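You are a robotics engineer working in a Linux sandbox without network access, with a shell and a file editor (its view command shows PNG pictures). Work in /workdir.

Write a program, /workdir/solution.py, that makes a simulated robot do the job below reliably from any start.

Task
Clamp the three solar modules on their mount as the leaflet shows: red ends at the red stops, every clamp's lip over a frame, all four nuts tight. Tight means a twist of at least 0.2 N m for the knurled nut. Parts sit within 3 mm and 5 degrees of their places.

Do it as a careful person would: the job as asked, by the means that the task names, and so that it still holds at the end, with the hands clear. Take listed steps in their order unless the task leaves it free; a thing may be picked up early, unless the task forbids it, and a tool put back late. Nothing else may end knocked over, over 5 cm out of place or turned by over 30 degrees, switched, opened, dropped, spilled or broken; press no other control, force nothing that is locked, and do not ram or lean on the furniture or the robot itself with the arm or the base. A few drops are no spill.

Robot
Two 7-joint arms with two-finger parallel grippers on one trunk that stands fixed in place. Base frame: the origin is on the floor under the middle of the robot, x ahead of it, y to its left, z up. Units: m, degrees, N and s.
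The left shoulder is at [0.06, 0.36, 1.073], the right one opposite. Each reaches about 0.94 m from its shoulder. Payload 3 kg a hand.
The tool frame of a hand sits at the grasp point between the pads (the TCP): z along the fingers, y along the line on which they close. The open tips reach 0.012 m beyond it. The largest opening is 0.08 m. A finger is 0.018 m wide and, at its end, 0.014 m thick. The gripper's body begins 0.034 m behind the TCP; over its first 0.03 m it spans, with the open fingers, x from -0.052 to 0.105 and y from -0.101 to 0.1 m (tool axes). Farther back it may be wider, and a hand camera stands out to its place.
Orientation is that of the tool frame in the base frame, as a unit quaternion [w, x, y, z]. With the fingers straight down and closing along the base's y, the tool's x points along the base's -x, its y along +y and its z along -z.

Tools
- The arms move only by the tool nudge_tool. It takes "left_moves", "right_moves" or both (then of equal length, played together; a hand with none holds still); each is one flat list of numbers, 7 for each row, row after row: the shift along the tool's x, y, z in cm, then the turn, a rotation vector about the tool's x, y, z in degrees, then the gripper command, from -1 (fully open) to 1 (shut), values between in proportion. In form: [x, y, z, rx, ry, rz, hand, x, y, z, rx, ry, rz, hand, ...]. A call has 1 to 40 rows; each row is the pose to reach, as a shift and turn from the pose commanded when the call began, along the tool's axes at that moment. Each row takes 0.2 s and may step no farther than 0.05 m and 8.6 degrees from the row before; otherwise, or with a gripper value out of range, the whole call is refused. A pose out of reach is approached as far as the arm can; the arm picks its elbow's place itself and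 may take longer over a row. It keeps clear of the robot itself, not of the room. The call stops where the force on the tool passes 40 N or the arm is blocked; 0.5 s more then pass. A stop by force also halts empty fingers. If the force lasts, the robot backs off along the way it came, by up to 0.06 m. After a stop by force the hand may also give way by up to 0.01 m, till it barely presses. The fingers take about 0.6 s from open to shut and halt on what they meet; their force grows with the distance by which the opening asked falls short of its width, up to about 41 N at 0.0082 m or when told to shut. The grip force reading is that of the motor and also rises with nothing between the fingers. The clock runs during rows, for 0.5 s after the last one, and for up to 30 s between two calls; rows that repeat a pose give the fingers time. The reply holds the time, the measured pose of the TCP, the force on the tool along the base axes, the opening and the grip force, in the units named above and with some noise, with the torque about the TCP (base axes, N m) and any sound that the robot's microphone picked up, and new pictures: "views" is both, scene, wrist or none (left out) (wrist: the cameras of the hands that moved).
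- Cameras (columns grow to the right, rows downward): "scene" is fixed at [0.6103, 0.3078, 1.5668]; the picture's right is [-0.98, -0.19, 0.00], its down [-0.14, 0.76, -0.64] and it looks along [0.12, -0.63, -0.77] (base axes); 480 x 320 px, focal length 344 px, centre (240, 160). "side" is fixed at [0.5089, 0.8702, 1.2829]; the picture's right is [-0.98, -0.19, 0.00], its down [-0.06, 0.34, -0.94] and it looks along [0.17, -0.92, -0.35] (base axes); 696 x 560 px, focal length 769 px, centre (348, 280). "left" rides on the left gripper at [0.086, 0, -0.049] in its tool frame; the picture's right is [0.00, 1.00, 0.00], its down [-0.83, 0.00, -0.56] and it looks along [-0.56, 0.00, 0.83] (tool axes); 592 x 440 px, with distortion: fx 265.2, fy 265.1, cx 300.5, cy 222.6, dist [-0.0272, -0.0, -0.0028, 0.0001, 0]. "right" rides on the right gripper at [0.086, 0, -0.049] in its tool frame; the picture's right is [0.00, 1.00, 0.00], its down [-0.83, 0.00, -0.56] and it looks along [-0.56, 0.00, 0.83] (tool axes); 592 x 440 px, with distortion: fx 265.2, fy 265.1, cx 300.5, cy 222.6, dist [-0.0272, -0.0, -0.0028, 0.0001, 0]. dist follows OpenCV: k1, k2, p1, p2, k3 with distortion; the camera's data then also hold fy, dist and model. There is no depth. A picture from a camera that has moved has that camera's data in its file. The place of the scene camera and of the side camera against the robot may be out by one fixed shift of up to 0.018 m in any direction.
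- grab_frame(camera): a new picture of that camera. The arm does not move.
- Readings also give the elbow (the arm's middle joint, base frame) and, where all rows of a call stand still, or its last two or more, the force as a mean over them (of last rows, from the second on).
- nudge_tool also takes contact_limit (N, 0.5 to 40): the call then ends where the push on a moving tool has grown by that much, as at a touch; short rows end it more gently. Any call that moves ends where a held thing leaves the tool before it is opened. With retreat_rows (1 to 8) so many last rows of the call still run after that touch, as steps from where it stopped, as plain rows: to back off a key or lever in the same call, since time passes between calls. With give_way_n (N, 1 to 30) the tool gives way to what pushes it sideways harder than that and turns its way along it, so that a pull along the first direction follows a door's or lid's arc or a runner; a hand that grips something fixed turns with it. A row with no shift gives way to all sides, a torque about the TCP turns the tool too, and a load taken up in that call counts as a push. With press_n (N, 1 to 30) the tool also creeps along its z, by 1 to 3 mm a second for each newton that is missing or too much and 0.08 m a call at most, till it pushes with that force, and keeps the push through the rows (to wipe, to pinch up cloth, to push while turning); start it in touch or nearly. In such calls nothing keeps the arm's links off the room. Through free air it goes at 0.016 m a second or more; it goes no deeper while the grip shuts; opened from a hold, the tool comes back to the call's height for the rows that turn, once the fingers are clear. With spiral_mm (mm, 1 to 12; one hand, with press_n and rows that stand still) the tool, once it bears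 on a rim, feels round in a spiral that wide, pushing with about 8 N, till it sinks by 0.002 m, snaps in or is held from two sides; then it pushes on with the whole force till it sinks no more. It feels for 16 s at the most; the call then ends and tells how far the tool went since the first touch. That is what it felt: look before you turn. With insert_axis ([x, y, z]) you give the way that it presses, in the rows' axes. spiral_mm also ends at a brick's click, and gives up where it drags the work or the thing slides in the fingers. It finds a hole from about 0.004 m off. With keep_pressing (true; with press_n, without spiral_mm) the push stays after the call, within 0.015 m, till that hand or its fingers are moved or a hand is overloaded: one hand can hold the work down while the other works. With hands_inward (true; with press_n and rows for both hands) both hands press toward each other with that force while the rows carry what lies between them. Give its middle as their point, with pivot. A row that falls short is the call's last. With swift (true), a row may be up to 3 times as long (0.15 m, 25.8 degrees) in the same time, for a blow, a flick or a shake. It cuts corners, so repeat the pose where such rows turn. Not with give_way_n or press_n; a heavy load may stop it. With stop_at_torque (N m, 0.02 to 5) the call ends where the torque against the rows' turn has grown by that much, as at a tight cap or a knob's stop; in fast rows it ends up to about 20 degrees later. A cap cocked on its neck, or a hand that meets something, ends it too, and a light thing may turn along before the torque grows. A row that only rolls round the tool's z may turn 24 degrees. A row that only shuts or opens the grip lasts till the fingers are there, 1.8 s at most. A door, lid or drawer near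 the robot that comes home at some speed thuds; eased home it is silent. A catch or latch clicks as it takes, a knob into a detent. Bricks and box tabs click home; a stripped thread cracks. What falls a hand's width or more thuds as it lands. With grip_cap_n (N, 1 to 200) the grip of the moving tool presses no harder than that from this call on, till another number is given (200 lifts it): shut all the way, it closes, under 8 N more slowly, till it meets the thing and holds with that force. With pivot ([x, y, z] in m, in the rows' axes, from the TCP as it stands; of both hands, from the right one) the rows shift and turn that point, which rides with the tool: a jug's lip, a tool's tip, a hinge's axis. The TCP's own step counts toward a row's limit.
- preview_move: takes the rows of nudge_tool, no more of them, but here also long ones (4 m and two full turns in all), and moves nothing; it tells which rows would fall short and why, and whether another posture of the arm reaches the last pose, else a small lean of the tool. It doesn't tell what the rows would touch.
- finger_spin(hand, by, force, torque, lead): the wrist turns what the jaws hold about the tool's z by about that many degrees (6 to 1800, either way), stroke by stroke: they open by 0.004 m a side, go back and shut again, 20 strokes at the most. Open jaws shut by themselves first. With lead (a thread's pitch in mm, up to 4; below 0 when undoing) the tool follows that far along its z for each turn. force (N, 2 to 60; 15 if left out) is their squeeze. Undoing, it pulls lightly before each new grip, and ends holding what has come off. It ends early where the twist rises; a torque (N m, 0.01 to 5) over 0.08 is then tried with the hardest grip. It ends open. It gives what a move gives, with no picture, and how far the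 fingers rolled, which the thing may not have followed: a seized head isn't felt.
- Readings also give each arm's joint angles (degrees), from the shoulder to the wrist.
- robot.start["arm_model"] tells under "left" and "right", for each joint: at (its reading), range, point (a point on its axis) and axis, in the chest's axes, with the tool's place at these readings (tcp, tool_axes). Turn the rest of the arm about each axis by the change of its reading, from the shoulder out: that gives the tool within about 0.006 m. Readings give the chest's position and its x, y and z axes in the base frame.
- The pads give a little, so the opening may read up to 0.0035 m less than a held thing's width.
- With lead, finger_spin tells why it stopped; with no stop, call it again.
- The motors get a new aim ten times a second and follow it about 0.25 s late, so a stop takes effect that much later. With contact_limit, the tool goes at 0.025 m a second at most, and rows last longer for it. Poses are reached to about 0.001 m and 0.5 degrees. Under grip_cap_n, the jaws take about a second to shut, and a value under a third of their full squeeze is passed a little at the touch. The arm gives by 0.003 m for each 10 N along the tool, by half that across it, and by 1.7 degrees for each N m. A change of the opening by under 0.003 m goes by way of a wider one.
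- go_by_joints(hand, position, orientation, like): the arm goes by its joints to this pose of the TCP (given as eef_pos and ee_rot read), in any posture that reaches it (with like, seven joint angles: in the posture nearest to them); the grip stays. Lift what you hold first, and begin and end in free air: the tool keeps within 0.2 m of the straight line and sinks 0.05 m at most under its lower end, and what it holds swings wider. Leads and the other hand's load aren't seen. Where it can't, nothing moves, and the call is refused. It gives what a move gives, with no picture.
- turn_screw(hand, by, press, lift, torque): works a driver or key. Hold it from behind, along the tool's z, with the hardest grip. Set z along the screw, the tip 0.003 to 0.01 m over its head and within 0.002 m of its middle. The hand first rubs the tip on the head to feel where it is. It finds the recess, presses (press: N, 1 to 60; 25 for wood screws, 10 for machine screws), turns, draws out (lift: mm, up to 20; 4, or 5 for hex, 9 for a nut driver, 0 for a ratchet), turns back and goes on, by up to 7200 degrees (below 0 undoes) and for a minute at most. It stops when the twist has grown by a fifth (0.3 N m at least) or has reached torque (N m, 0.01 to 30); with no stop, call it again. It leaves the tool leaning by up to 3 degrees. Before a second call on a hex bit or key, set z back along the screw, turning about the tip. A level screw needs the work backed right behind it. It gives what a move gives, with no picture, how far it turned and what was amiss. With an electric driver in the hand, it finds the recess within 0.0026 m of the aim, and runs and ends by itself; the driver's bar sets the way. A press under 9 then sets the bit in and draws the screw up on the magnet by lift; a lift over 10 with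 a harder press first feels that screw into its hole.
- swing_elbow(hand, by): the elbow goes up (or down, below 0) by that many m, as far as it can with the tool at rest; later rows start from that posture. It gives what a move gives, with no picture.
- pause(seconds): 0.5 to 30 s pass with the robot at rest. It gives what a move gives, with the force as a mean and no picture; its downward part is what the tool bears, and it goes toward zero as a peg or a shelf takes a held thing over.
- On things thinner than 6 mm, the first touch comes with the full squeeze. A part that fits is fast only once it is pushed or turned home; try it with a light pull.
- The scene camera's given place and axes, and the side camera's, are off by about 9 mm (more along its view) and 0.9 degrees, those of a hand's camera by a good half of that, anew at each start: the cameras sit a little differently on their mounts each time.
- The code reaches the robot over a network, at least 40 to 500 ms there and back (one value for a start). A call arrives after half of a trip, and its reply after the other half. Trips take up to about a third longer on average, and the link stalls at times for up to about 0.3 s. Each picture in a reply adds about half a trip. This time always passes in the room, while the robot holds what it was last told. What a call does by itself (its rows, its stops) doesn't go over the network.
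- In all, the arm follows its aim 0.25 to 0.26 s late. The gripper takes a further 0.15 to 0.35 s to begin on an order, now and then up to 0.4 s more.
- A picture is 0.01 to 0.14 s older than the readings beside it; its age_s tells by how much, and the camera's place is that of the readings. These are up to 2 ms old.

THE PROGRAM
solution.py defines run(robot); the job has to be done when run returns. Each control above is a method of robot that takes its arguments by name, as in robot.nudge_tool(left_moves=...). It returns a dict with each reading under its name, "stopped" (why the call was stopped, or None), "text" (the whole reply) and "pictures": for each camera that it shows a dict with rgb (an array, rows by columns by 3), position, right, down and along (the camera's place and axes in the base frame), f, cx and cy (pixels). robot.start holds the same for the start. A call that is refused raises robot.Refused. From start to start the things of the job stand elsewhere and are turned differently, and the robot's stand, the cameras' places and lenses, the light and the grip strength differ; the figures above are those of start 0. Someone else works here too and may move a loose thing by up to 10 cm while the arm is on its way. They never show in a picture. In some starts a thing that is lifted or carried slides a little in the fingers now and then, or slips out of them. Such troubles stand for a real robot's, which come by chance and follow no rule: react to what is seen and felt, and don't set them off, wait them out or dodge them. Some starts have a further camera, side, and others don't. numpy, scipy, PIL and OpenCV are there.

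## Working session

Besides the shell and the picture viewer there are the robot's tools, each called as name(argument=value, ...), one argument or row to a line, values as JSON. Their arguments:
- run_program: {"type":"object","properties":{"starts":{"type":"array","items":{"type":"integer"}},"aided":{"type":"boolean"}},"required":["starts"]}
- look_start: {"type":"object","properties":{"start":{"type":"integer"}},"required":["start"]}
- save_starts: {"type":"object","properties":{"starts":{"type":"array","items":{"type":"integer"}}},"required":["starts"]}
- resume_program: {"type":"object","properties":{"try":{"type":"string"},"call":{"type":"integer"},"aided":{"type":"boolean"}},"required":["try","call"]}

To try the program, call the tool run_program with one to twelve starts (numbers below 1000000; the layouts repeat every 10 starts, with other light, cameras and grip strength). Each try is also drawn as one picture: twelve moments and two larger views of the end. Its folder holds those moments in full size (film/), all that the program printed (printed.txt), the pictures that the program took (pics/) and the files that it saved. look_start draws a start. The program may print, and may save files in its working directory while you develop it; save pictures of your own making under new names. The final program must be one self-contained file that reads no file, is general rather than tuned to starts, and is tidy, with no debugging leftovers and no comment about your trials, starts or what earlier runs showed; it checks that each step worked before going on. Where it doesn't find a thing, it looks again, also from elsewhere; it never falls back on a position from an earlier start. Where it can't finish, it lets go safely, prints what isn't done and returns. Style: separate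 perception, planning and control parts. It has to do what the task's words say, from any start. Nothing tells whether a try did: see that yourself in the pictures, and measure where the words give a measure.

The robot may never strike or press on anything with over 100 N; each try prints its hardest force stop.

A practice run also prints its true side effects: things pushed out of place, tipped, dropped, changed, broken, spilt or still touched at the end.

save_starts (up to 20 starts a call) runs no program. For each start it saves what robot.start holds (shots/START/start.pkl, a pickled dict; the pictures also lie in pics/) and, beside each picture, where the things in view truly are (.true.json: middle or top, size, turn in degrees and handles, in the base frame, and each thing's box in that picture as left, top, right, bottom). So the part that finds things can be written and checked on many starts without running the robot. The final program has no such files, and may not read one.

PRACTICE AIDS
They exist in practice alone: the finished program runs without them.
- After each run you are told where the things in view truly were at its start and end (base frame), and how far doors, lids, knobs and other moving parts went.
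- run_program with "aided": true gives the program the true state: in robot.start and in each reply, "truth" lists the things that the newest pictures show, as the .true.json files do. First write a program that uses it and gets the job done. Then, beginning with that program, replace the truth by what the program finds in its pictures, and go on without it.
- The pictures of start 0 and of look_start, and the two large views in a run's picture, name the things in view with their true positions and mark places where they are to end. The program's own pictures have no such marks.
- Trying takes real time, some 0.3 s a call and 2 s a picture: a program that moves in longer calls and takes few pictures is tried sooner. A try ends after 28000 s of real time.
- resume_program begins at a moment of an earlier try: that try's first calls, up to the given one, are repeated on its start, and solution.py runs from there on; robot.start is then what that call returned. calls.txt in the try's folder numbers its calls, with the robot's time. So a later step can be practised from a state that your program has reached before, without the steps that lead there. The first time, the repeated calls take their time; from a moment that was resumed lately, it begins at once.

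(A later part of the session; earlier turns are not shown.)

```bash
cd /workdir && cat src/a_head.py src/b_models.py
```

```text
"""Clamps three solar modules on their mount.

The file has four parts:
  geometry    poses, convex solids and the measures of the kit and of the hand
  perception  finds the mount, the room and the parts in the hand cameras' pictures
  planning    chooses grasps, free spots and carrying heights
  control     moves the arms, feels each step home and checks it
Lengths are in metres and angles in degrees.
"""
import copy
import itertools
from collections import Counter
from dataclasses import dataclass
from functools import cache, cached_property

import cv2
import numpy as np
from scipy.spatial import ConvexHull
from scipy.spatial.transform import Rotation

# ============================================================================
# Geometry
# ============================================================================

UP = np.array([0.0, 0.0, 1.0])
FINGERS_DOWN = np.diag([-1.0, 1.0, -1.0])
FAR_APART = 0.04


def rotation(vector):
    return Rotation.from_rotvec(vector, degrees=True).as_matrix()


def rotation_vector(matrix):
    return Rotation.from_matrix(matrix).as_rotvec(degrees=True)


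def about_x(angle):
    return rotation([angle, 0, 0])


def about_y(angle):
    return rotation([0, angle, 0])


def about_z(angle):
    return rotation([0, 0, angle])


def tidied(matrix):
    """The rotation nearest to a matrix of rounded numbers."""
    return Rotation.from_matrix(matrix).as_matrix()


def unit(vectors):
    return vectors / np.maximum(np.linalg.norm(vectors, axis=-1, keepdims=True), 1e-12)


def wrap(angle, period=360):
    return (angle + period / 2) % period - period / 2


class Pose:
    """A rigid frame: its origin p and its axes, the columns of R."""

    def __init__(self, p=(0, 0, 0), R=np.eye(3)):
        self.p = np.array(p, float)
        self.R = np.array(R, float)

    def __matmul__(self, other):
        return Pose(self.place(other.p), self.R @ other.R)

    def inverse(self):
        return Pose(-self.R.T @ self.p, self.R.T)

    def place(self, points):
        return np.asarray(points, float) @ self.R.T + self.p

    def local(self, points):
        return (np.asarray(points, float) - self.p) @ self.R

    def shifted(self, shift):
        return Pose(self.p + shift, self.R)

    def raised(self, height):
        return self.shifted(height * UP)

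    def nudged(self, step):
        """Shifted by step[:3] and turned about its origin by step[3:], in the parent's axes."""
        return Pose(self.p + step[:3], rotation(step[3:]) @ self.R)

    def step_to(self, other):
        """The step by which `nudged` leads to another pose."""
        return np.r_[other.p - self.p, rotation_vector(other.R @ self.R.T)]

    def near(self, other, distance, angle):
        step = self.step_to(other)
        return np.linalg.norm(step[:3]) < distance and np.linalg.norm(step[3:]) < angle

    @property
    def yaw(self):
        return np.degrees(np.arctan2(self.R[1, 0], self.R[0, 0]))

    @property
    def tilt(self):
        return np.degrees(np.arccos(np.clip(self.R[2, 2], -1, 1)))


class Solid:
    """A convex body."""

    def __init__(self, corners):
        self.corners = np.array(corners, float)
        self.hull = ConvexHull(self.corners)
        self.planes = np.unique(self.hull.equations.round(7), axis=0)

    def distance(self, points):
        """How far points lie outside its farthest face; below 0 inside."""
        return (points @ self.planes[:, :3].T + self.planes[:, 3]).max(-1)

    def hides(self, points, eye, grown):
        at_point = points @ self.planes[:, :3].T + self.planes[:, 3] - grown
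        rate = self.planes[:, :3] @ eye + self.planes[:, 3] - grown - at_point
        crossing = -at_point / np.where(np.abs(rate) < 1e-12, 1e-12, rate)
        enter = np.where(rate < 0, crossing, 0).max(1)
        leave = np.where(rate >= 0, crossing, 1).min(1)
        return np.maximum(enter, 0) < np.minimum(leave, 1)

    def edges(self):
        """Each edge: its ends and the outward normals of the two faces that meet in it."""
        normals = self.hull.equations[:, :3]
        for i, face in enumerate(self.hull.simplices):
            for k, j in enumerate(self.hull.neighbors[i]):
                if j > i and normals[i] @ normals[j] < 0.9999:
                    start, end = self.corners[np.delete(face, k)]
                    yield start, end, normals[i], normals[j]


class Solids(list):
    """Convex bodies in one frame."""

    @cached_property
    def planes(self):
        most = max(len(solid.planes) for solid in self)
        return np.array([np.resize(solid.planes, (most, 4)) for solid in self])

    @cached_property
    def corners(self):
        most = max(len(solid.corners) for solid in self)
        return np.array([np.resize(solid.corners, (most, 3)) for solid in self])

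    def placed(self, pose):
        return Solids(Solid(pose.place(solid.corners)) for solid in self)

    def gap(self, others, pose):
        """The least gap to other solids that stand at this pose, never overrated; below 0 where they may cut."""
        points = pose.place(others.corners)
        middles = points.mean(1)
        radii = np.linalg.norm(points - middles[:, None], axis=-1).max(1)
        rough = (self.planes[..., :3] @ middles.T + self.planes[..., 3:]).max(1) - radii
        mine, theirs = np.nonzero(rough < FAR_APART)
        if not len(mine):
            return FAR_APART

        def beyond(planes, corners):
            return ((planes[..., :3] @ corners.transpose(0, 2, 1)).min(2) + planes[..., 3]).max(1)

        return np.maximum(beyond(self.planes[mine], points[theirs]),
                          beyond(others.planes[theirs], pose.local(self.corners[mine]))).min()

    def near(self, middle, radius):
        """For each solid and face, whether that face fails to part the solid from a ball."""
        return self.planes[..., :3] @ middle + self.planes[..., 3] < radius

    def hides(self, points, eye, grown=-0.0001):
        hidden = np.zeros(len(points), bool)
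        if len(points):
            middle = points.mean(0)
            between = self.near(middle, np.linalg.norm(points - middle, axis=1).max() + grown) | self.near(eye, grown)
            for i in np.flatnonzero(between.all(1)):
                hidden |= self[i].hides(points, eye, grown)
        return hidden


def corners(x, y, z):
    return np.array(list(itertools.product(x, y, z)), float)


def span(middle, width):
    return middle - width / 2, middle + width / 2


def box(x, y, z):
    return Solid(corners(x, y, z))


def ring(radius, z, sides=24, middle=(0, 0)):
    angles = np.arange(sides) * 2 * np.pi / sides
    return np.c_[middle[0] + radius * np.cos(angles), middle[1] + radius * np.sin(angles), np.full(sides, z)]


def disc(radius, z, sides=24, middle=(0, 0)):
    return Solid(np.vstack([ring(radius, level, sides, middle) for level in z]))


def rectangle(x, y, z):
    return np.array([[x[0], y[0], z], [x[1], y[0], z], [x[1], y[1], z], [x[0], y[1], z]])


DARK, EITHER, BRIGHT = -1, 0, 1


class Shape:
    """Solids, with the points along their edges and markings at which a picture shows a step.

    Each point has a tangent, the normals of the two faces that meet there, the direction into each
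    face, the shade expected on the inner side and a weight. Creases show between two visible faces;
    other edges show only in the outline.
    """

    def __init__(self, spacing):
        self.spacing = spacing
        self.solids = Solids()
        self.rows = []

    def add_line(self, start, end, normals, inwards, shade, crease, weight):
        length = np.linalg.norm(end - start)
        count = max(1, round(length / self.spacing))
        for share in (np.arange(count) + 0.5) / count:
            self.rows.append(np.r_[start + share * (end - start), (end - start) / length, normals[0], normals[1],
                                   inwards[0], inwards[1], shade, crease, weight])

    def add_solid(self, solid, shade=EITHER, top=1.0, rest=1.0, top_creases=True):
        """The edges of its top face weigh `top`, the others `rest`."""
        self.solids.append(solid)
        highest = solid.corners[:, 2].max()
        for start, end, *normals in solid.edges():
            normals.sort(key=lambda normal: -normal[2])
            on_top = min(start[2], end[2]) > highest - 1e-6
            inwards = [np.cross(normal, unit(end - start)) for normal in normals]
            inwards = [way * -np.sign(way @ other) for way, other in zip(inwards, normals[::-1])]
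            weight = top if on_top else rest
            if weight and np.linalg.norm(end - start) > 0.0008:
                self.add_line(start, end, normals, inwards, shade, on_top and top_creases, weight)

    def add_mark(self, outline, shade, weight=1.0, sides=None, normal=UP):
        """A flat patch whose inside has this shade; `sides` picks some of its sides."""
        middle = outline.mean(0)
        for i in sides or range(len(outline)):
            start, end = outline[i], outline[(i + 1) % len(outline)]
            inward = np.cross(normal, unit(end - start))
            inward *= np.sign(inward @ (middle - start))
            self.add_line(start, end, [normal] * 2, [inward] * 2, shade, True, weight)

    def drop_seams(self):
        """Takes out the edges along which two of its solids meet."""
        def covered(row):
            beside = row[:3] + 0.0003 * np.outer([1, -1], row[6:9] - row[9:12])
            return any(solid.distance(beside).min() < -1e-5 for solid in self.solids)

        self.rows = [row for row in self.rows if not covered(row)]

    @cached_property
    def table(self):
        return np.array(self.rows)

    def seen_from(self, eye):
        """Points, tangents, inward directions, shades and weights of the edges that show from the eye."""
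        rows = self.table
        sight = unit(eye - rows[:, :3])
        first = np.sum(sight * rows[:, 6:9], 1) > 0
        second = np.sum(sight * rows[:, 9:12], 1) > 0
        rows[~first, 12:15] = rows[~first, 15:18]
        rows = rows[(first != second) | (first & second & (rows[:, 19] > 0))]
        rows = rows[~self.solids.hides(rows[:, :3], eye)]
        return rows[:, :3], rows[:, 3:6], rows[:, 12:15], rows[:, 18], rows[:, 20]


# The mount's frame lies in the middle of the rails' top, with y along the rails.
PITCH = 0.075
SLOTS = PITCH * np.array([-1, 0, 1])
STUDS = PITCH * np.array([-1.5, -0.5, 0.5, 1.5])
RAIL_HEIGHT, RAIL_LENGTH = 0.030, 0.2995
RAILS = ((-0.0788, -0.055), (-0.016, 0.016), (0.055, 0.0788))
GROOVES, GROOVE_WIDTH = (-0.063, 0.0, 0.063), 0.0037
SPACER_SIZE = (0.0096, 0.018)
STOP_X, STOP_SIZE = 0.0747, (0.0076, 0.0355)
BLOCK_HEIGHT = 0.006
STUD_HEIGHT = 0.031
LEAFLET_WIDTH = 0.43


def block(x, y, size):
    """A spacer or a stop, bevelled at its top."""
    bevel = 0.0022
    foot = corners(span(x, size[0]), span(y, size[1]), (0, BLOCK_HEIGHT - bevel))
    top = corners(span(x, size[0] - 2 * bevel), span(y, size[1] - 2 * bevel), [BLOCK_HEIGHT])
    return Solid(np.vstack([foot, top]))


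def mount_shape():
    shape = Shape(0.004)
    length = span(0, RAIL_LENGTH)
    for rail, groove in zip(RAILS, GROOVES):
        shape.add_solid(box(rail, length, (-0.016, 0)), top=0.3, rest=0)
        ends = np.r_[length[0], np.ravel([span(y, 0.022) for y in STUDS]), length[1]]
        for piece in ends.reshape(-1, 2):
            shape.add_mark(rectangle(span(groove, GROOVE_WIDTH), piece, 0.00025), DARK, sides=(1, 3))
    shape.spacing = 0.002
    for side in (-1, 1):
        blocks = [block(side * GROOVES[2], y, SPACER_SIZE) for y in STUDS]
        for solid in blocks + [block(side * STOP_X, y, STOP_SIZE) for y in SLOTS]:
            shape.add_solid(solid, DARK, top_creases=False)
    shape.solids += [disc(0.0028, (0, STUD_HEIGHT), 8, (0, y)) for y in STUDS]
    shape.solids += [box(span(0, 0.182), span(y, 0.026), (-RAIL_HEIGHT, -0.016)) for y in (-0.141, 0.141)]
    return shape


MOUNT = mount_shape()


# A part's frame lies in its top face, at its hole or middle; x points to the red end or to a lip.
MODULE_SIZE = (0.140, 0.055, 0.014)
RED_BAND = ((0.0536, 0.0667), span(0, 0.0488))
CLAMP_BODY, CLAMP_LENGTH, LIP_END, LIP_THICKNESS = 0.0177, 0.0277, 0.0159, 0.0035
NUT_RADIUS, NUT_HEAD, NUT_COLLAR = 0.0125, 0.010, 0.0065


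def module_shape():
    shape = Shape(0.004)
    shape.add_solid(box(span(0, 0.1397), span(0, 0.0547), (-MODULE_SIZE[2], -0.0003)), top=0.5, rest=0)
    for i in range(6):
        cell = rectangle(span(-0.05555 + i * 0.01956, 0.0181), span(0, 0.045), 0.0001)
        shape.add_mark(cell, DARK, sides=(0, 2))
        shape.add_mark(cell, DARK, 0.3, sides=(1, 3))
    shape.add_mark(rectangle(*RED_BAND, 0.0001), DARK)
    return shape


def mid_clamp_shape(height):
    shape = Shape(0.0015)
    length = span(0, CLAMP_LENGTH)
    shape.add_solid(box((-LIP_END, LIP_END), length, (-LIP_THICKNESS, 0)), rest=0.2)
    shape.add_solid(box(span(0, CLAMP_BODY), length, (-height, -LIP_THICKNESS)), top=0, rest=0.2)
    shape.add_mark(ring(0.0037, 0, 20), DARK, 2)
    return shape


def end_clamp_shape(height):
    shape = Shape(0.0015)
    length = span(0, CLAMP_LENGTH)
    shape.add_solid(box((-CLAMP_BODY / 2, LIP_END), length, (-LIP_THICKNESS, 0)), DARK, top_creases=False)
    shape.add_solid(box(span(0, CLAMP_BODY), length, (-height, -LIP_THICKNESS)), DARK, top=0, rest=0.7)
    shape.drop_seams()
    shape.add_mark(ring(0.0037, 0, 20), DARK, 1.5)
    return shape


def nut_shape(height):
    shape = Shape(0.0015)
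    shape.add_solid(disc(NUT_RADIUS, (-NUT_HEAD, -0.0005)), top=0, rest=0.2)
    shape.solids.append(disc(NUT_COLLAR, (-height, -NUT_HEAD), 12))
    shape.add_mark(ring(0.01213, 0, 48), EITHER)
    shape.add_mark(ring(0.0033, 0, 20), DARK, 2)
    return shape


@dataclass(eq=False)
class Kind:
    name: str
    count: int
    shape: Shape
    height: float
    period: float  # the turn after which it looks the same; 0 for a round thing
    mistaken_turns: tuple  # turns after which it looks nearly the same
    good_fit: float  # the least agreement with a picture at which it is taken to be there
    grip_depth: float  # how far the fingertips reach below its top
    tilt: float = 0  # how far it has tipped over, about its y

    @cached_property
    def bounds(self):
        """Middle and size of the box around it."""
        points = self.shape.solids.corners.reshape(-1, 3)
        return (points.min(0) + points.max(0)) / 2, np.ptp(points, axis=0)


MODULE = Kind("solar module", 3, module_shape(), MODULE_SIZE[2], 360, (180,), 0.52, 0.010)
MID_CLAMP = Kind("mid clamp", 2, mid_clamp_shape(0.0147), 0.015, 180, (90,), 0.60, 0.0065)
END_CLAMP = Kind("end clamp", 2, end_clamp_shape(0.0177), 0.018, 360, (90, 180, 270), 0.50, 0.009)
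NUT = Kind("knurled nut", 4, nut_shape(0.017), 0.017, 0, (), 0.62, 0.011)


def toppled(kind, turn, tilt, period=360, grip_depth=None):
    """A kind of part as it lies once it has tipped over about its y, or with a `turn` of 90 about its x."""
    axes = about_y(tilt) @ about_z(turn)
    points = kind.shape.solids.corners.reshape(-1, 3) @ axes.T
    low, high = points.min(0), points.max(0)
    frame = Pose(-np.r_[(low + high)[:2] / 2, high[2]], axes)
    shape, black = Shape(0.0015), kind is END_CLAMP
    for solid in kind.shape.solids.placed(frame):
        shape.add_solid(solid, DARK if black else EITHER, top_creases=not black)
    shape.drop_seams()
    for z, outward in ((0, UP), (-kind.height, -UP)):
        shape.add_mark(frame.place(ring(0.0035, z, 20)), DARK, 1.5, normal=axes @ outward)
    height = high[2] - low[2]
    return Kind(kind.name, kind.count, shape, height, period, (180,) * (period == 360), 0.45 if kind is NUT else 0.54,
                grip_depth or min(height - 0.003, 0.021), tilt)


TOPPLED = {
    NUT: [toppled(NUT, 0, 49), toppled(NUT, 0, 90), toppled(NUT, 0, 180, 0)],
    MID_CLAMP: [toppled(MID_CLAMP, 0, 58), toppled(MID_CLAMP, 90, 90), toppled(MID_CLAMP, 90, 180, 180, 0.0095)],
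    END_CLAMP: [toppled(END_CLAMP, *lie) for lie in ((0, 64), (0, -90), (0, 180), (90, 90), (90, -90))]}

# The hand, in the tool frame.
FINGER_WIDTH, TIP_LENGTH, WIDEST_OPENING = 0.018, 0.012, 0.08
HAND_BODY = Solids([
    Solid(np.vstack([corners(span(0, 0.046), span(0, 0.204), [-0.033]),
                     corners(span(0, 0.062), span(0, 0.206), [-0.065]),
                     corners(span(0, 0.064), span(0, 0.190), [-0.110])])),
    box((-0.054, -0.020), span(0, 0.036), (-0.085, -0.037)),
    box((0.020, 0.108), span(0, 0.046), (-0.105, -0.041)),
    disc(0.052, (-0.290, -0.105), 8)])


def finger_solids(opening):
    solids = Solids()
    for side in (-1, 1):
        levels = [corners(span(0, width), side * (opening / 2 + np.array(y)), [z]) for z, width, y in (
            (TIP_LENGTH, FINGER_WIDTH, (0, 0.013)), (-0.006, 0.019, (0, 0.016)), (-0.020, 0.021, (0.006, 0.026)),
            (-0.040, 0.024, (0.0, 0.030)))]
        solids += [Solid(np.vstack(pair)) for pair in zip(levels, levels[1:])]
    return solids
```

```bash
cd /workdir && cat src/f_plan.py
```

```text
# ============================================================================
# Planning
# ============================================================================

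SIDES = ("right", "left")
SHOULDERS = {"right": np.array([0.06, -0.36, 1.073]), "left": np.array([0.06, 0.36, 1.073])}
UPPER_ARM, FOREARM = 0.3266, 0.3928
ARM_LENGTH = 0.716  # from the shoulder to the wrist, with the elbow not quite straight
WRIST_BACK, WRIST_ASIDE = 0.207, 0.088
WRIST = Solids([Solid(np.vstack([ring(0.045, -0.066, 8), ring(0.075, -0.025, 8), ring(0.075, 0.06, 8)]))])
YAW_RANGES = {"right": (-113, 190), "left": (-190, 113)}  # of the tool, against its bearing from the shoulder
CARRY_HEIGHT = 0.096  # of the TCP over the table; what it holds then clears the studs


def tool_axes(yaw, lean=0):
    """Fingers down and closing across the heading `yaw`, their tips leaned toward that heading."""
    return about_z(yaw) @ about_y(-lean) @ FINGERS_DOWN


def wrist_point(side, tool):
    axis = tool.R[:, 2]
    flange = tool.p - WRIST_BACK * axis
    inward = SHOULDERS[side] - flange
    return flange + WRIST_ASIDE * unit(inward - (inward @ axis) * axis)


def overreach(side, tool):
    return np.linalg.norm(wrist_point(side, tool) - SHOULDERS[side]) - ARM_LENGTH


def wrist_bend(side, tool):
    """How far the fingers point down from the forearm's line, with the elbow up."""
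    line = wrist_point(side, tool) - SHOULDERS[side]
    length = np.linalg.norm(line)
    forearm = np.arccos(min((FOREARM ** 2 + length ** 2 - UPPER_ARM ** 2) / (2 * FOREARM * length), 1))
    return np.degrees(np.arccos(line @ tool.R[:, 2] / length) - forearm)


def yaw_range(side, point):
    x, y, _ = point - SHOULDERS[side]
    return np.degrees(np.arctan2(y, x)) + np.array(YAW_RANGES[side])


def tool_yaw(side, tool):
    """The tool's yaw, counted so that the wrist never has to turn through its stop."""
    middle = yaw_range(side, tool.p).mean()
    return middle + wrap(np.degrees(np.arctan2(-tool.R[0, 1], tool.R[1, 1])) - middle)


def reaches(side, tool, spare=0.0):
    low, high = yaw_range(side, tool.p)
    high -= np.interp(tool.p[1], (-0.6, -0.45), (20, 0))  # far out on the right, the elbow is kept inward
    return overreach(side, tool) < -spare and low <= tool_yaw(side, tool) <= high and wrist_bend(side, tool) > -14


def within_reach(side, tool):
    """The pose, drawn toward the shoulder as far as the arm's length needs."""
    inward = unit((SHOULDERS[side] - tool.p) * [1, 1, 0])
    return tool.shifted(1.1 * max(overreach(side, tool), 0) * inward)


def at_least(pose, height):
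    return pose.raised(max(height - pose.p[2], 0))


def sweep(side, start, end):
    """Poses from one to the other, closely spaced."""
    first, last = tool_yaw(side, start), tool_yaw(side, end)
    lean = about_z(-first) @ start.R
    change = rotation_vector(about_z(-last) @ end.R @ lean.T)
    count = int(max(np.linalg.norm(end.p - start.p) / 0.03, np.hypot(last - first, np.linalg.norm(change)) / 6.5)) + 1
    return [within_reach(side, Pose(start.p + share * (end.p - start.p),
                                    about_z(first + share * (last - first)) @ rotation(share * change) @ lean))
            for share in np.arange(1, count) / count] + [end]


def closely(side, poses):
    """The way through these poses, closely spaced."""
    return [pose for pair in zip(poses, poses[1:]) for pose in sweep(side, *pair)]


class ArmModel:
    """The joints of one arm."""

    def __init__(self, joints, chest):
        self.at = np.array(joints["at"])
        self.points, self.axes = chest.place(joints["point"]), unit(np.array(joints["axis"]) @ chest.R.T)
        self.tool = chest @ Pose(joints["tcp"], tidied(np.transpose(joints["tool_axes"])))
        self.limits = np.array(joints["range"], float) + [4, -4]
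        self.limits[[2, 4]] = -80, 80  # upper arm and forearm are not to wind up

    def posed(self, angles):
        """The tool's pose, the elbow's place, and how the tool moves for a radian of each joint."""
        frame, points, axes = Pose(), [], []
        for point, axis, turn in zip(self.points, self.axes, rotation(self.axes * (angles - self.at)[:, None])):
            points.append(frame.place(point))
            axes.append(frame.R @ axis)
            frame = frame @ Pose(point - turn @ point, turn)
        tool = frame @ self.tool
        return tool, points[3], np.vstack([np.cross(axes, tool.p - points).T, np.transpose(axes)])

    def reach(self, angles, goal):
        """The posture that takes the tool to a nearby pose with the least turning, as the robot chooses it."""
        for _ in range(3):
            tool, _, slopes = self.posed(angles)
            miss = tool.step_to(goal) * np.repeat([1, np.radians(1)], 3)
            angles = angles + np.degrees(slopes.T @ np.linalg.solve(slopes @ slopes.T + 1e-4 * np.eye(6), miss))
        return angles

    def swings(self, angles, sign):
        """Postures, 12 degrees apart, that swing the elbow to one side while the tool stays where it is."""
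        goal, way = self.posed(angles)[0], sign * np.eye(7)[2]
        while True:
            for _ in range(3):
                idle = np.linalg.svd(self.posed(angles)[2])[2][-1]
                way = idle * np.sign(idle @ way)
                angles = self.reach(angles + 4 * way, goal)
            yield angles

    def to_limits(self, angles):
        return min((angles - self.limits[:, 0]).min(), (self.limits[:, 1] - angles).min())


ELBOW_ROOM, LEAST_ELBOW_ROOM = 0.175, 0.135


def elbow_room(table, elbow):
    """How far the elbow stays from the door frame that stands out of the right wall, beside the robot."""
    x, y, _ = table.frame.local(elbow)
    return np.hypot(max(x - (table.near - 0.255), 0), max(y - (table.right + 0.11), 0))


def ease_along(table, model, angles, path):
    """How well elbow and joints keep their bounds along a path (in mm and degrees), and the elbow's least room.

    The forearm is not to roll fast, as it does near a singular posture.
    """
    room, turn = np.inf, np.inf
    for pose in path:
        roll, angles = angles[4], model.reach(angles, pose)
        room = min(room, elbow_room(table, model.posed(angles)[1]))
        turn = min(turn, model.to_limits(angles), 3 * (13 - abs(angles[4] - roll)))
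    return min(1000 * (room - ELBOW_ROOM), turn), room


def postures_before(table, model, angles, path):
    """The postures to go through, with the tool at rest, so that the arm can take a path. None where it can't."""
    (ease, room), postures = ease_along(table, model, angles, path), []
    if ease < 0:
        ways = [list(itertools.islice(model.swings(angles, sign), 10)) for sign in (-1, 1)]
        for count, way in itertools.product(range(1, 11), ways):
            swung = ease_along(table, model, way[count - 1], path)
            if swung[0] > ease + 2:
                (ease, room), postures = swung, way[1 - count % 2:count:2]
            if ease > 10:
                break
    return postures if room > LEAST_ELBOW_ROOM else None


@cache
def hand_solids(opening):
    return Solids(finger_solids(opening) + HAND_BODY)


def room_solids(table):
    """Space to keep out of: the wall on the right, the furniture on the left and the leaning leaflet."""
    room = Solids([box((table.near - 0.3, 0.6), (table.right - 0.2, table.right - 0.004), (-0.1, 0.8)),
                   box((table.near + 0.19, 0.6), (table.left + 0.078, table.left + 0.5), (-0.1, 0.235)),
                   box((table.near + 0.27, 0.6), (table.left + 0.026, table.left + 0.1), (0.118, 0.15))])
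    width = span(0, LEAFLET_WIDTH + 0.02)
    leaflet = np.vstack([corners((-0.004, 0.25), width, [0]), corners((0.12, 0.25), width, [0.28])])
    return room.placed(table.frame) + [Solid(table.leaflet.place(leaflet))]


IN_PLACE = 0.0028, 4.7


@dataclass(eq=False)
class Place:
    """Where a part is to end."""
    name: str
    kind: Kind
    pose: Pose
    filled: bool = False
    tight: bool = False
    tightenings: int = 0

    @property
    def body(self):
        return self.kind.shape.solids, self.pose

    @property
    def done(self):
        return self.filled and (self.tight or self.kind is not NUT)

    def fault(self, part):
        """What is wrong with the part that is seen here, or None."""
        if part is None:
            return "is not to be seen in its place"
        step = self.pose.step_to(part.pose)
        shift, turn = np.linalg.norm(step[:3]), np.linalg.norm(step[3:])
        if shift > IN_PLACE[0] or turn > IN_PLACE[1] or (self.kind is MODULE and step[2] > 0.0018):
            return f"lies {1000 * shift:.0f} mm and {turn:.0f} degrees off its place"
        return None


def lay_out(mount, red):
    """The places in the leaflet's order: modules, mid clamps, end clamps, nuts."""
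    def place(number, kind, y, z, yaw):
        return Place(f"{kind.name} {number + 1}", kind, mount @ Pose([0, y, z], about_z(yaw)))

    tops = [END_CLAMP.height, MODULE.height + LIP_THICKNESS]
    tops += tops[::-1]
    return ([place(i, MODULE, SLOTS[i], MODULE.height, 0 if red[i] > 0 else 180) for i in (1, 0, 2)]
            + [place(i - 1, MID_CLAMP, STUDS[i], tops[i], 90) for i in (1, 2)]
            + [place(i // 3, END_CLAMP, STUDS[i], tops[i], -90 * np.sign(STUDS[i])) for i in (3, 0)]
            + [place(i, NUT, STUDS[i], tops[i] + NUT.height, 0) for i in (1, 2, 0, 3)])


class Scene:
    """What is known of the workplace."""

    def __init__(self, mount, table):
        self.mount, self.table = mount, table
        self.fixed = Solids(room_solids(table) + MOUNT.solids.placed(mount))
        self.places, self.loose = [], []

    @property
    def level(self):
        return self.table.frame.p[2]

    def above(self, tool, extra=0.0):
        """The pose raised to carrying height."""
        return at_least(tool, self.level + CARRY_HEIGHT + extra)

    def screens(self, without=None):
        """The mount and what is on it."""
        return [(MOUNT.solids, self.mount)] + [place.body for place in self.filled if place is not without]

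    def space_with(self, things):
        solids = Solids(self.fixed)
        for thing in things:
            solids += thing.kind.shape.solids.placed(thing.pose)
        return Space(solids, self.level)

    @property
    def filled(self):
        return [place for place in self.places if place.filled]

    def space(self, without=None):
        return self.space_with(self.filled + [part for part in self.loose if part is not without])

    def on_the_mount(self, part):
        return part.pose.p[2] - part.kind.height > self.mount.p[2] - 0.01

    def in_the_way(self, part):
        """Whether a part lies where the modules are to go."""
        x, y, _ = np.abs(self.mount.local(part.middle))
        return x < RAILS[2][1] and y < RAIL_LENGTH / 2


@dataclass
class Space:
    """The obstacles at one moment."""
    solids: Solids
    level: float

    def gap(self, side, tool, opening, load=None):
        """How far the hand, and the part that it may hold, stay from everything."""
        gap = min(self.solids.gap(hand_solids(round(opening, 3)), tool),
                  self.solids.gap(WRIST, Pose(wrist_point(side, tool))),
                  tool.place(HAND_BODY.corners)[..., 2].min() - self.level)
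        return min(gap, self.solids.gap(load.kind.shape.solids, tool @ load.pose)) if load else gap

    def open_from_above(self, side, tool, opening, margin):
        top = at_least(tool, self.level + CARRY_HEIGHT)
        return all(self.gap(side, Pose(point, tool.R), opening) > margin for point in np.linspace(tool.p, top.p, 5))


def route(scene, side, start, goal, opening, load=None):
    """The legs of a free way from one pose to another: up, across and down. None where there is none."""
    space = scene.space()
    droops = load is not None and np.linalg.norm(load.middle) > 0.045
    for extra in (0.04, 0.12) if droops else (0.0, 0.04, 0.12):
        first, last = (within_reach(side, scene.above(pose, extra)) for pose in (start, goal))
        margin = min(0.009, *(space.gap(side, pose, opening, load) - 0.001 for pose in (first, last, goal)))
        front = scene.table.frame.place([-0.2, 0, CARRY_HEIGHT + extra + 0.04])
        for detour in ([], [Pose(first.p, last.R)], [Pose(last.p, first.R)], [Pose(front, first.R), Pose(front, last.R)]):
            stops = [first, *detour, last]
            legs = [sweep(side, *pair) for pair in zip(stops, stops[1:])]
            if all(overreach(side, pose) < 0.002 and space.gap(side, pose, opening, load) > margin
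                   for leg in legs for pose in leg):
                return [[first], *legs, [goal]]
    return None


def viewpoint(scene, side, camera, target, azimuth, pitch, distance):
    """A free pose of the tool whose camera looks at the target about so: `pitch` is counted from straight down."""
    along = camera.given.R[:, 2]
    built_in = np.degrees(np.arctan2(-along[0], along[2]))
    space = scene.space()
    for ease in np.linspace(0, 1, 6):
        axes = tool_axes(azimuth * (1 - 0.5 * ease), pitch + 12 * ease - built_in)
        tool = Pose(target - axes @ ((distance + 0.08 * ease) * along + camera.given.p), axes)
        if reaches(side, tool) and space.gap(side, tool, WIDEST_OPENING) > 0.02:
            return tool
    return None


@dataclass(eq=False)
class Grasp:
    """A way to hold a kind of part."""
    tool: Pose  # in the part's frame, before the fingers close
    held: Pose  # the part in the tool frame, once they have lined it up
    width: float
    skew: float
    cost: float
    fits_mount: bool

    @property
    def width_askew(self):
        askew = np.radians(abs(self.skew))
        return self.width / np.cos(askew) + FINGER_WIDTH * np.tan(askew)

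    def held_at(self, opening):
        """The part in the tool frame where the fingers have halted at this opening, short of lining it up."""
        share = np.clip((opening + 0.001 - self.width) / (self.width_askew - self.width), 0, 1) if self.skew else 0
        return self.held.nudged(share * self.held.step_to(self.tool.inverse()))


def grips_along(kind):
    """Where the fingers may close on a part: turn, offset, cost, and whether it can go on the mount so."""
    if kind is MODULE:
        offsets = ((0.024, 0, True), (0.034, 2, True), (0.043, 4, True), (0.004, 0, False), (0.057, 10, False))
        return [(turn, sign * offset, *rest) for turn in (0, 180) for sign in (-1, 1) for offset, *rest in offsets]
    turns = range(0, 360, 90 if kind.period else 12)
    awkward = [bool(kind.period) and turn % 180 == 90 for turn in turns]
    return [(turn, offset, 8 * across + 15 * bool(offset), not (across or offset or kind.tilt))
            for turn, across in zip(turns, awkward) for offset in (0, -0.005, 0.005)]


def righting(kind, tool, width):
    """How a toppled part held so is put down: turned toward upright as far as the hand then clears the table.

    Gives the frame, in the tool's, that goes flat on the table in the part's stead, and the tilt that is left.
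    """
    points = np.vstack([solid.corners for solid in kind.shape.solids] + list(tool.place(finger_solids(width).corners)))
    angles = np.arange(-90, 91, 3)
    turns = rotation(np.outer(angles, tool.R[:, 1]))
    tilts = np.degrees(np.arccos(np.clip(turns[:, 2] @ about_y(kind.tilt)[:, 2], -1, 1)))
    feet = (turns[:, 2] @ points.T).min(1)
    room = (turns[:, 2] @ tool.place(HAND_BODY.corners).reshape(-1, 3).T).min(1) - feet
    best = np.argmin(np.where(room > 0.007, tilts + 0.01 * np.abs(angles), np.inf))
    x, y, _ = turns[best] @ kind.bounds[0]
    return (Pose(R=turns[best]) @ tool).inverse() @ Pose([x, y, feet[best] + kind.height]), tilts[best]


@cache
def grasps_of(kind):
    """All ways to hold a part, the best first. Fingers that come askew line the part up as they close."""
    middle = kind.bounds[0]
    size = np.ptp(np.vstack([solid.corners for solid in kind.shape.solids
                             if solid.corners[:, 2].max() > -kind.grip_depth]), axis=0)
    most_skew = 20 if kind is MODULE else 40 * bool(kind.period)
    grasps = []
    for (turn, offset, cost, fits), lean in itertools.product(grips_along(kind), range(-48, 49, 6)):
        sine, cosine = np.sin(np.radians(lean)), np.cos(np.radians(lean))
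        rise = TIP_LENGTH * cosine + FINGER_WIDTH / 2 * abs(sine) - kind.grip_depth
        hand = Pose([-0.007 * sine, 0, rise], tool_axes(0, lean))
        aside = -middle[0] if fits else middle[0]  # on the mount, the fingers keep away from an end clamp's lip
        spot = Pose([aside, 0, 0], about_z(turn)) @ Pose([offset, 0, 0])
        held = (spot @ hand).inverse()
        lowest = hand.place(HAND_BODY.corners)[..., 2].min() + kind.height
        if lowest < 0.002 or HAND_BODY.gap(kind.shape.solids, held) < 0.003:
            continue
        width = size[0] if turn % 180 == 90 else size[1]
        for skew in range(-most_skew, most_skew + 1, 10):
            tool = spot @ Pose(R=about_z(skew)) @ hand
            put, tilt = righting(kind, tool, width) if kind.tilt and not skew else (held, abs(kind.tilt))
            effort = cost + 0.6 * max(abs(lean), 180 - put.tilt) + 0.9 * abs(skew) + 2 * tilt
            fits_mount = fits and not skew and (-24 <= lean <= 12 if kind is MODULE else lean == 0)
            grasps.append(Grasp(tool, put, width, skew, effort, fits_mount))
    return sorted(grasps, key=lambda grasp: grasp.cost)


@dataclass
class Move:
    """One pick and where it leads: to its place on the mount, or to a spot on the table."""
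    side: str
    part: Part
    grasp: Grasp
    opening: float
    cost: float
    spot: Pose = None

    @property
    def tool(self):
        return self.part.pose @ self.grasp.tool


# Each finger's play before it closes, the least gap to other things, and the cost of making do with these.
ROOM_TO_GRIP = ((0.011, 0.008, 0), (0.007, 0.004, 6), (0.004, 0.0015, 18), (0.004, -0.001, 50))
LEFT_ARM_COST = 30
RELEASE_PLAY = 0.0033


def picks(space, side, part, grasps, yaw_now=0.0):
    """The moves by which this hand can take a part, about the best first."""
    for grasp in grasps:
        tool = part.pose @ grasp.tool
        if not reaches(side, tool, 0.001):
            continue
        for play, margin, cost in ROOM_TO_GRIP:
            opening = min(grasp.width_askew + 2 * play, WIDEST_OPENING)
            if space.gap(side, tool, opening) > margin and space.open_from_above(side, tool, opening, margin):
                cost += grasp.cost + 0.02 * abs(tool_yaw(side, tool) - yaw_now)
                yield Move(side, part, grasp, opening, cost)
                break


FIRST_TURN, STROKE = 96, 288
NUT_DRAG = 1.5  # how far its nut turns a mid clamp along; the clamp is set that far the other way


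def stroke_range(side, point):
    """The yaws between which the hand turns a nut, from where a tightening stroke ends to where it begins."""
    return yaw_range(side, point).mean() + np.array([-STROKE / 2, STROKE / 2])


def round_nut(place, yaw):
    """The tool's pose with the fingers beside a nut, anywhere on its thread."""
    return Pose(place.pose.p + (TIP_LENGTH - NUT.grip_depth) * UP, tool_axes(yaw))


def stroke_path(side, place):
    return sweep(side, *(round_nut(place, yaw) for yaw in stroke_range(side, place.pose.p)))


def seat_pose(space, side, place, held, width, leeway=0.0):
    """The tool's pose at which a part held so sits in its place, or None where the hand can't be there."""
    if place.kind is NUT:
        tool = place.pose @ held.inverse()
        turns = [stroke_range(side, tool.p)[0] + FIRST_TURN - tool_yaw(side, tool)]
    else:
        turns = np.arange(0, 360, place.kind.period) + NUT_DRAG * (place.kind is MID_CLAMP)
    tools = [place.pose @ Pose(R=about_z(turn)) @ held.inverse() for turn in turns]
    for tool in sorted(tools, key=lambda tool: abs(tool_yaw(side, tool) - yaw_range(side, tool.p).mean())):
        if reaches(side, tool, -leeway) and space.open_from_above(side, tool, width + 2 * RELEASE_PLAY, -0.001 - leeway):
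            return tool
    return None


def cheapest(moves):
    """The best of moves that come about the best first."""
    best = None
    for move in moves:
        if best and move.grasp.cost > best.cost:
            break
        best = move if best is None or move.cost < best.cost else best
    return best


def fitting_grasps(space, side, place):
    """The grasps in which this hand can bring a part into a place."""
    return [grasp for grasp in grasps_of(place.kind)
            if grasp.fits_mount and seat_pose(space, side, place, grasp.held, grasp.width)]


def free_spots(scene, space, kind, start):
    """Poses on the table in front of and beside the mount with room all round, the nearest to `start` first."""
    table = scene.table
    points = Grid(table.frame, (table.near + 0.04, 0), (table.right + 0.14, table.left - 0.04), 0.02).points(kind.height)
    turns = (0, -30, 30, -60, 60, -90, 90) if kind.period else (0,)
    spots = [(np.linalg.norm(point - start.p) + 0.0005 * abs(turn), point, turn)
             for point in points.reshape(-1, 3) for turn in turns]
    cramped = []
    for _, point, turn in sorted(spots, key=lambda spot: spot[0]):
        spot = Pose(point, about_z(start.yaw + turn))
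        if not scene.in_the_way(Part(kind, spot)) and table.bare(spot.place(kind.shape.solids.corners), 0.02).all():
            gap = space.solids.gap(kind.shape.solids, spot)
            if gap > (0.02 if kind is MODULE else 0.036):
                yield spot
            elif gap > 0.012:
                cramped.append(spot)
    yield from cramped


def landing(scene, space, side, load, width, start, handy=lambda spot: True):
    """A free spot at which this hand can put its load down, and for which `handy` holds."""
    for spot in free_spots(scene, space, load.kind, start):
        tool = spot @ load.pose.inverse()
        if (reaches(side, tool, 0.01) and handy(spot)
                and space.open_from_above(side, tool, width + 2 * RELEASE_PLAY, 0.006)):
            return spot
    return None


class Planner:
    """Chooses the next move in the scene as it is now."""

    def __init__(self, scene, yaws):
        self.scene, self.yaws = scene, yaws
        self.space = cache(lambda part=None: scene.space(without=part))
        self.fitting = cache(lambda side, place: fitting_grasps(scene.space_with(scene.filled), side, place))

    def ranked(self, parts, grasps):
        """The best pick of each part by each hand, the best first."""
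        moves = (cheapest(picks(self.space(part), side, part, grasps(side, part), self.yaws[side]))
                 for part in parts for side in SIDES)
        return sorted(filter(None, moves), key=lambda move: move.cost + LEFT_ARM_COST * (move.side == "left"))

    def direct(self, place, parts):
        """A move of one of the parts into the place."""
        upright = [part for part in parts if part.kind is place.kind and not self.scene.on_the_mount(part)]
        moves = self.ranked(upright, lambda side, part: self.fitting(side, place))
        return next((move for move in moves if move.cost < ROOM_TO_GRIP[-1][2]), None)

    def relay(self, parts):
        """A move of one of the parts to a spot from which it is easily taken to the mount."""
        for move in self.ranked(parts, lambda side, part: grasps_of(part.kind)):
            kind, space = move.part.kind, self.space(move.part)
            place = min((place for place in self.scene.places if place.kind.name == kind.name), key=lambda p: p.filled)

            def handy(spot):
                return any(pick.cost < 5 for side in SIDES
                           for pick in picks(space, side, Part(place.kind, spot), self.fitting(side, place)[:8]))

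            move.spot = landing(self.scene, space, move.side, Part(kind, move.grasp.held), move.grasp.width,
                                move.part.pose, handy)
            if move.spot:
                return move
        return None

    def urgent(self):
        """The parts that the finished mount would cover or bar the way to."""
        finished = self.scene.space_with(self.scene.places)

        def barred(part):
            moves = (move for side in SIDES for move in picks(finished, side, part, grasps_of(part.kind)))
            return not any(move.cost - move.grasp.cost < ROOM_TO_GRIP[2][2] for move in moves)

        return [part for part in self.scene.loose
                if part.kind is not MODULE and (self.scene.in_the_way(part) or barred(part))]

    def next_move(self, place, only=None):
        """The best move toward filling a place, or None; with `only`, the best one for that part."""
        scene = self.scene
        if only:
            return self.direct(place, [only]) or self.relay([only])
        urgent = self.urgent() if place.kind is MODULE else []
        parts = [part for part in scene.loose if part.kind.name == place.kind.name]
        misplaced = [part for part in scene.loose if scene.on_the_mount(part)]
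        beside_urgent = [part for part in parts
                         if any(np.linalg.norm(part.pose.p - other.pose.p) < 0.17 for other in urgent)]
        return (self.relay(misplaced + urgent) or self.direct(place, beside_urgent) or self.relay(beside_urgent)
                or self.direct(place, parts) or self.relay(parts))
```

```bash
cd /workdir && cat src/g_arm.py
```

```text
# ============================================================================
# Control
# ============================================================================

class Setback(Exception):
    """A step has not worked."""


class Link:
    """The robot and its newest reading."""

    def __init__(self, robot):
        self.robot, self.reading = robot, robot.start

    def call(self, control, **arguments):
        """Runs a control; gives the reason for which it was stopped, or None."""
        try:
            self.reading = getattr(self.robot, control)(**arguments)
        except self.robot.Refused as refusal:
            raise Setback(f"the robot refused a move: {refusal}") from refusal
        return self.reading["stopped"]


def floats(values):
    return [float(value) for value in np.ravel(values)]


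def grip_for(opening):
    return float(np.clip(1 - 2 * opening / WIDEST_OPENING, -1, 1))


SHUT = 1.0
MOST_ROWS, ROW_TURN, ROW_ROLL = 40, 7.5, 24
LIGHT_TOUCH = 6


class Arm:
    """One arm with its gripper and camera.

    `aim` is the pose last commanded, from which rows count. `load` is the part it holds, posed in the tool frame.
    """

    def __init__(self, link, side):
        self.link, self.side = link, side
        start = link.reading
        chest = Pose(start["chest position"], tidied(np.transpose(start["chest axes"])))
        self.model = ArmModel(start["arm_model"][side], chest)
        self.camera = Camera(start["pictures"][side], self.pose)
        self.aim, self.aim_weight, self.grip = self.pose, 1, grip_for(self.opening)
        self.load, self.load_width = None, 0.0

    def read(self, name):
        return self.link.reading[f"{self.side}_{name}"]

    @property
    def pose(self):
        return Pose(self.read("eef_pos"), Rotation.from_quat(np.roll(self.read("ee_rot"), -1)).as_matrix())

    @property
    def opening(self):
        return self.read("opening")

    @property
    def joints(self):
        return np.array(self.read("joint angles"), float)

    @property
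    def yaw(self):
        return tool_yaw(self.side, self.aim)

    def note_arrival(self, aim, weight=0):
        """Takes over the commanded pose, where it is known; a load that was lost on the way is a setback.

        Each move ends a little beside its aim, so a reading corrects the aim only by its share of the weight.
        """
        if aim is not None and aim.near(self.pose, 0.008, 4):
            self.aim_weight = min(self.aim_weight + weight, 30)
            self.aim = aim.nudged(weight / self.aim_weight * aim.step_to(self.pose))
        else:
            self.aim, self.aim_weight = self.pose, 1.5
        if self.load and self.opening < 0.4 * self.load_width:
            name, self.load = self.load.kind.name, None
            raise Setback(f"the {name} slipped out of the fingers")

    def row(self, shift=(0, 0, 0), turn=(0, 0, 0)):
        return [*(100 * np.asarray(shift)), *turn, self.grip]

    def roll_rows(self, start, end, step=ROW_ROLL):
        count = max(int(np.ceil(abs(end - start) / step - 1e-9)), 1)
        return [self.row(turn=(0, 0, angle)) for angle in np.linspace(start, end, count + 1)[1:]]

    def play(self, rows, **options):
        """Runs rows; gives the reason for which they were stopped, or None."""
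        stopped = self.link.call("nudge_tool", **{f"{self.side}_moves": floats(rows)}, **options)
        way = Pose(np.array(rows[-1][:3]) / 100, rotation(rows[-1][3:6]))
        moved_freely = np.linalg.norm(way.p) > 0.003 and np.linalg.norm(self.read("ft_force")) < 2.5
        self.note_arrival(None if stopped or "press_n" in options else self.aim @ way,
                          moved_freely * (3 if "contact_limit" in options else 1))
        return stopped

    def follow(self, poses, step=0.035, **options):
        """Goes through the poses and comes to rest; gives the reason for which it was stopped, or None."""
        poses = list(poses)
        while poses:
            origin, last, rows = self.aim.inverse(), np.zeros(6), []
            while poses and len(rows) < MOST_ROWS - 2:
                way = Pose().step_to(origin @ poses[0]) - last
                if rows and np.linalg.norm((last + way)[3:]) > 165:
                    break
                count = int(max(np.linalg.norm(way[:3]) / step, np.linalg.norm(way[3:]) / ROW_TURN)) + 1
                last = last + way / count
                rows.append(self.row(last[:3], last[3:]))
                if count == 1:
                    poses.pop(0)
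            stopped = self.play(rows + 2 * rows[-1:], **options)
            if stopped:
                return stopped
        return None

    def go(self, poses):
        stopped = self.follow(poses)
        if stopped:
            raise Setback(f"the {self.side} arm was {stopped}")

    def feel_to(self, pose, step=0.005):
        """Goes slowly, no farther than to a touch; tells whether there was one."""
        return bool(self.follow([pose], step, contact_limit=LIGHT_TOUCH))

    def rise(self, height):
        """Lifts the hand straight up, gently at first."""
        if height > 0.002:
            self.go([within_reach(self.side, self.aim.raised(height * share)) for share in (0.06, 0.2, 0.4, 0.7, 1)])

    def take_posture(self, angles):
        quaternion = np.roll(Rotation.from_matrix(self.aim.R).as_quat(), 1)
        stopped = self.link.call("go_by_joints", hand=self.side, position=floats(self.aim.p),
                                 orientation=floats(quaternion), like=floats(angles))
        self.note_arrival(None if stopped else self.aim)
        if stopped:
            raise Setback(f"the {self.side} arm was {stopped}")

    def look(self):
        self.play([self.row()], views="wrist")
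        return View(self.link.reading["pictures"][self.side], self.camera, self.pose, self.opening)

    def set_grip(self, grip):
        self.grip = grip
        self.play(3 * [self.row()])

    def let_go(self):
        self.load = None
        self.set_grip(grip_for(self.load_width + 2 * RELEASE_PLAY))

    def wiggle_down(self):
        """Presses lightly and feels round for the way in."""
        self.play(2 * [self.row()], press_n=5, spiral_mm=3, insert_axis=floats(-self.pose.R[2]))


def lower_into_seat(arm, seat, snug, most):
    """Lowers a held part until it rests, feeling round while it is over `snug` short of its seat.

    Tells whether it came within `most` of the seat; a part that has slid in the fingers rests that much earlier.
    """
    arm.feel_to(seat.raised(-0.002), step=0.003)
    for _ in range(2):
        if arm.pose.p[2] - seat.p[2] > snug:
            arm.wiggle_down()
    return abs(arm.pose.p[2] - seat.p[2]) <= most


THREAD_LEAD = 0.001
THREAD_LENGTH = 0.0062  # a nut set on its stud stands this far over its seat
AROUND_NUT, ON_NUT = 0.033, 0.022
SEATED_TWIST, TIGHT_TWIST, SAFE_TWIST = 0.1, 0.22, 0.3
FIRM_STROKE = 200


def start_nut(arm, place):
    """Turns a nut that rests on its stud until the thread takes."""
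    axis = Pose(place.pose.p)
    start = axis.inverse() @ arm.aim
    arm.follow([axis @ Pose(R=about_z(-turn)) @ start for turn in np.linspace(0, FIRST_TURN, 15)[1:]],
               stop_at_torque=SEATED_TWIST)


def stroke(arm, place, grip, turn, step, twist):
    """Takes a new grip on a nut and turns it; tells whether the twist grew to the given one."""
    arm.grip = grip_for(AROUND_NUT)
    centred = round_nut(place, arm.yaw)
    if not arm.aim.near(centred, 0.0003, 0.3):
        arm.go([arm.aim, centred])
    back = stroke_range(arm.side, place.pose.p)[0] + turn - arm.yaw
    arm.play([arm.row()] + arm.roll_rows(0, -back))
    arm.grip = grip
    stopped = arm.play(arm.roll_rows(0, 3, 1) + arm.roll_rows(3, turn, step), stop_at_torque=twist)
    if stopped and "torque" not in stopped:
        raise Setback(f"the {arm.side} arm was {stopped}")
    return bool(stopped)


def run_nut_down(arm, place):
    """Spins the nut lightly until it meets the clamp or has had more turns than that takes."""
    for _ in range(int(THREAD_LENGTH / THREAD_LEAD * 360 / STROKE) + 2):
        if stroke(arm, place, grip_for(ON_NUT), STROKE, ROW_ROLL, SEATED_TWIST):
            return


def tighten_nut(arm, place):
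    """Twists the nut with the full grip, and on as far as the pads hold; tells whether the wrist felt it tight."""
    def reaches_twist(twist, strokes):
        return any(stroke(arm, place, SHUT, FIRM_STROKE, 8, twist) for _ in range(strokes))

    return reaches_twist(TIGHT_TWIST, 8) and (reaches_twist(SAFE_TWIST, 3) or reaches_twist(TIGHT_TWIST, 2))
```

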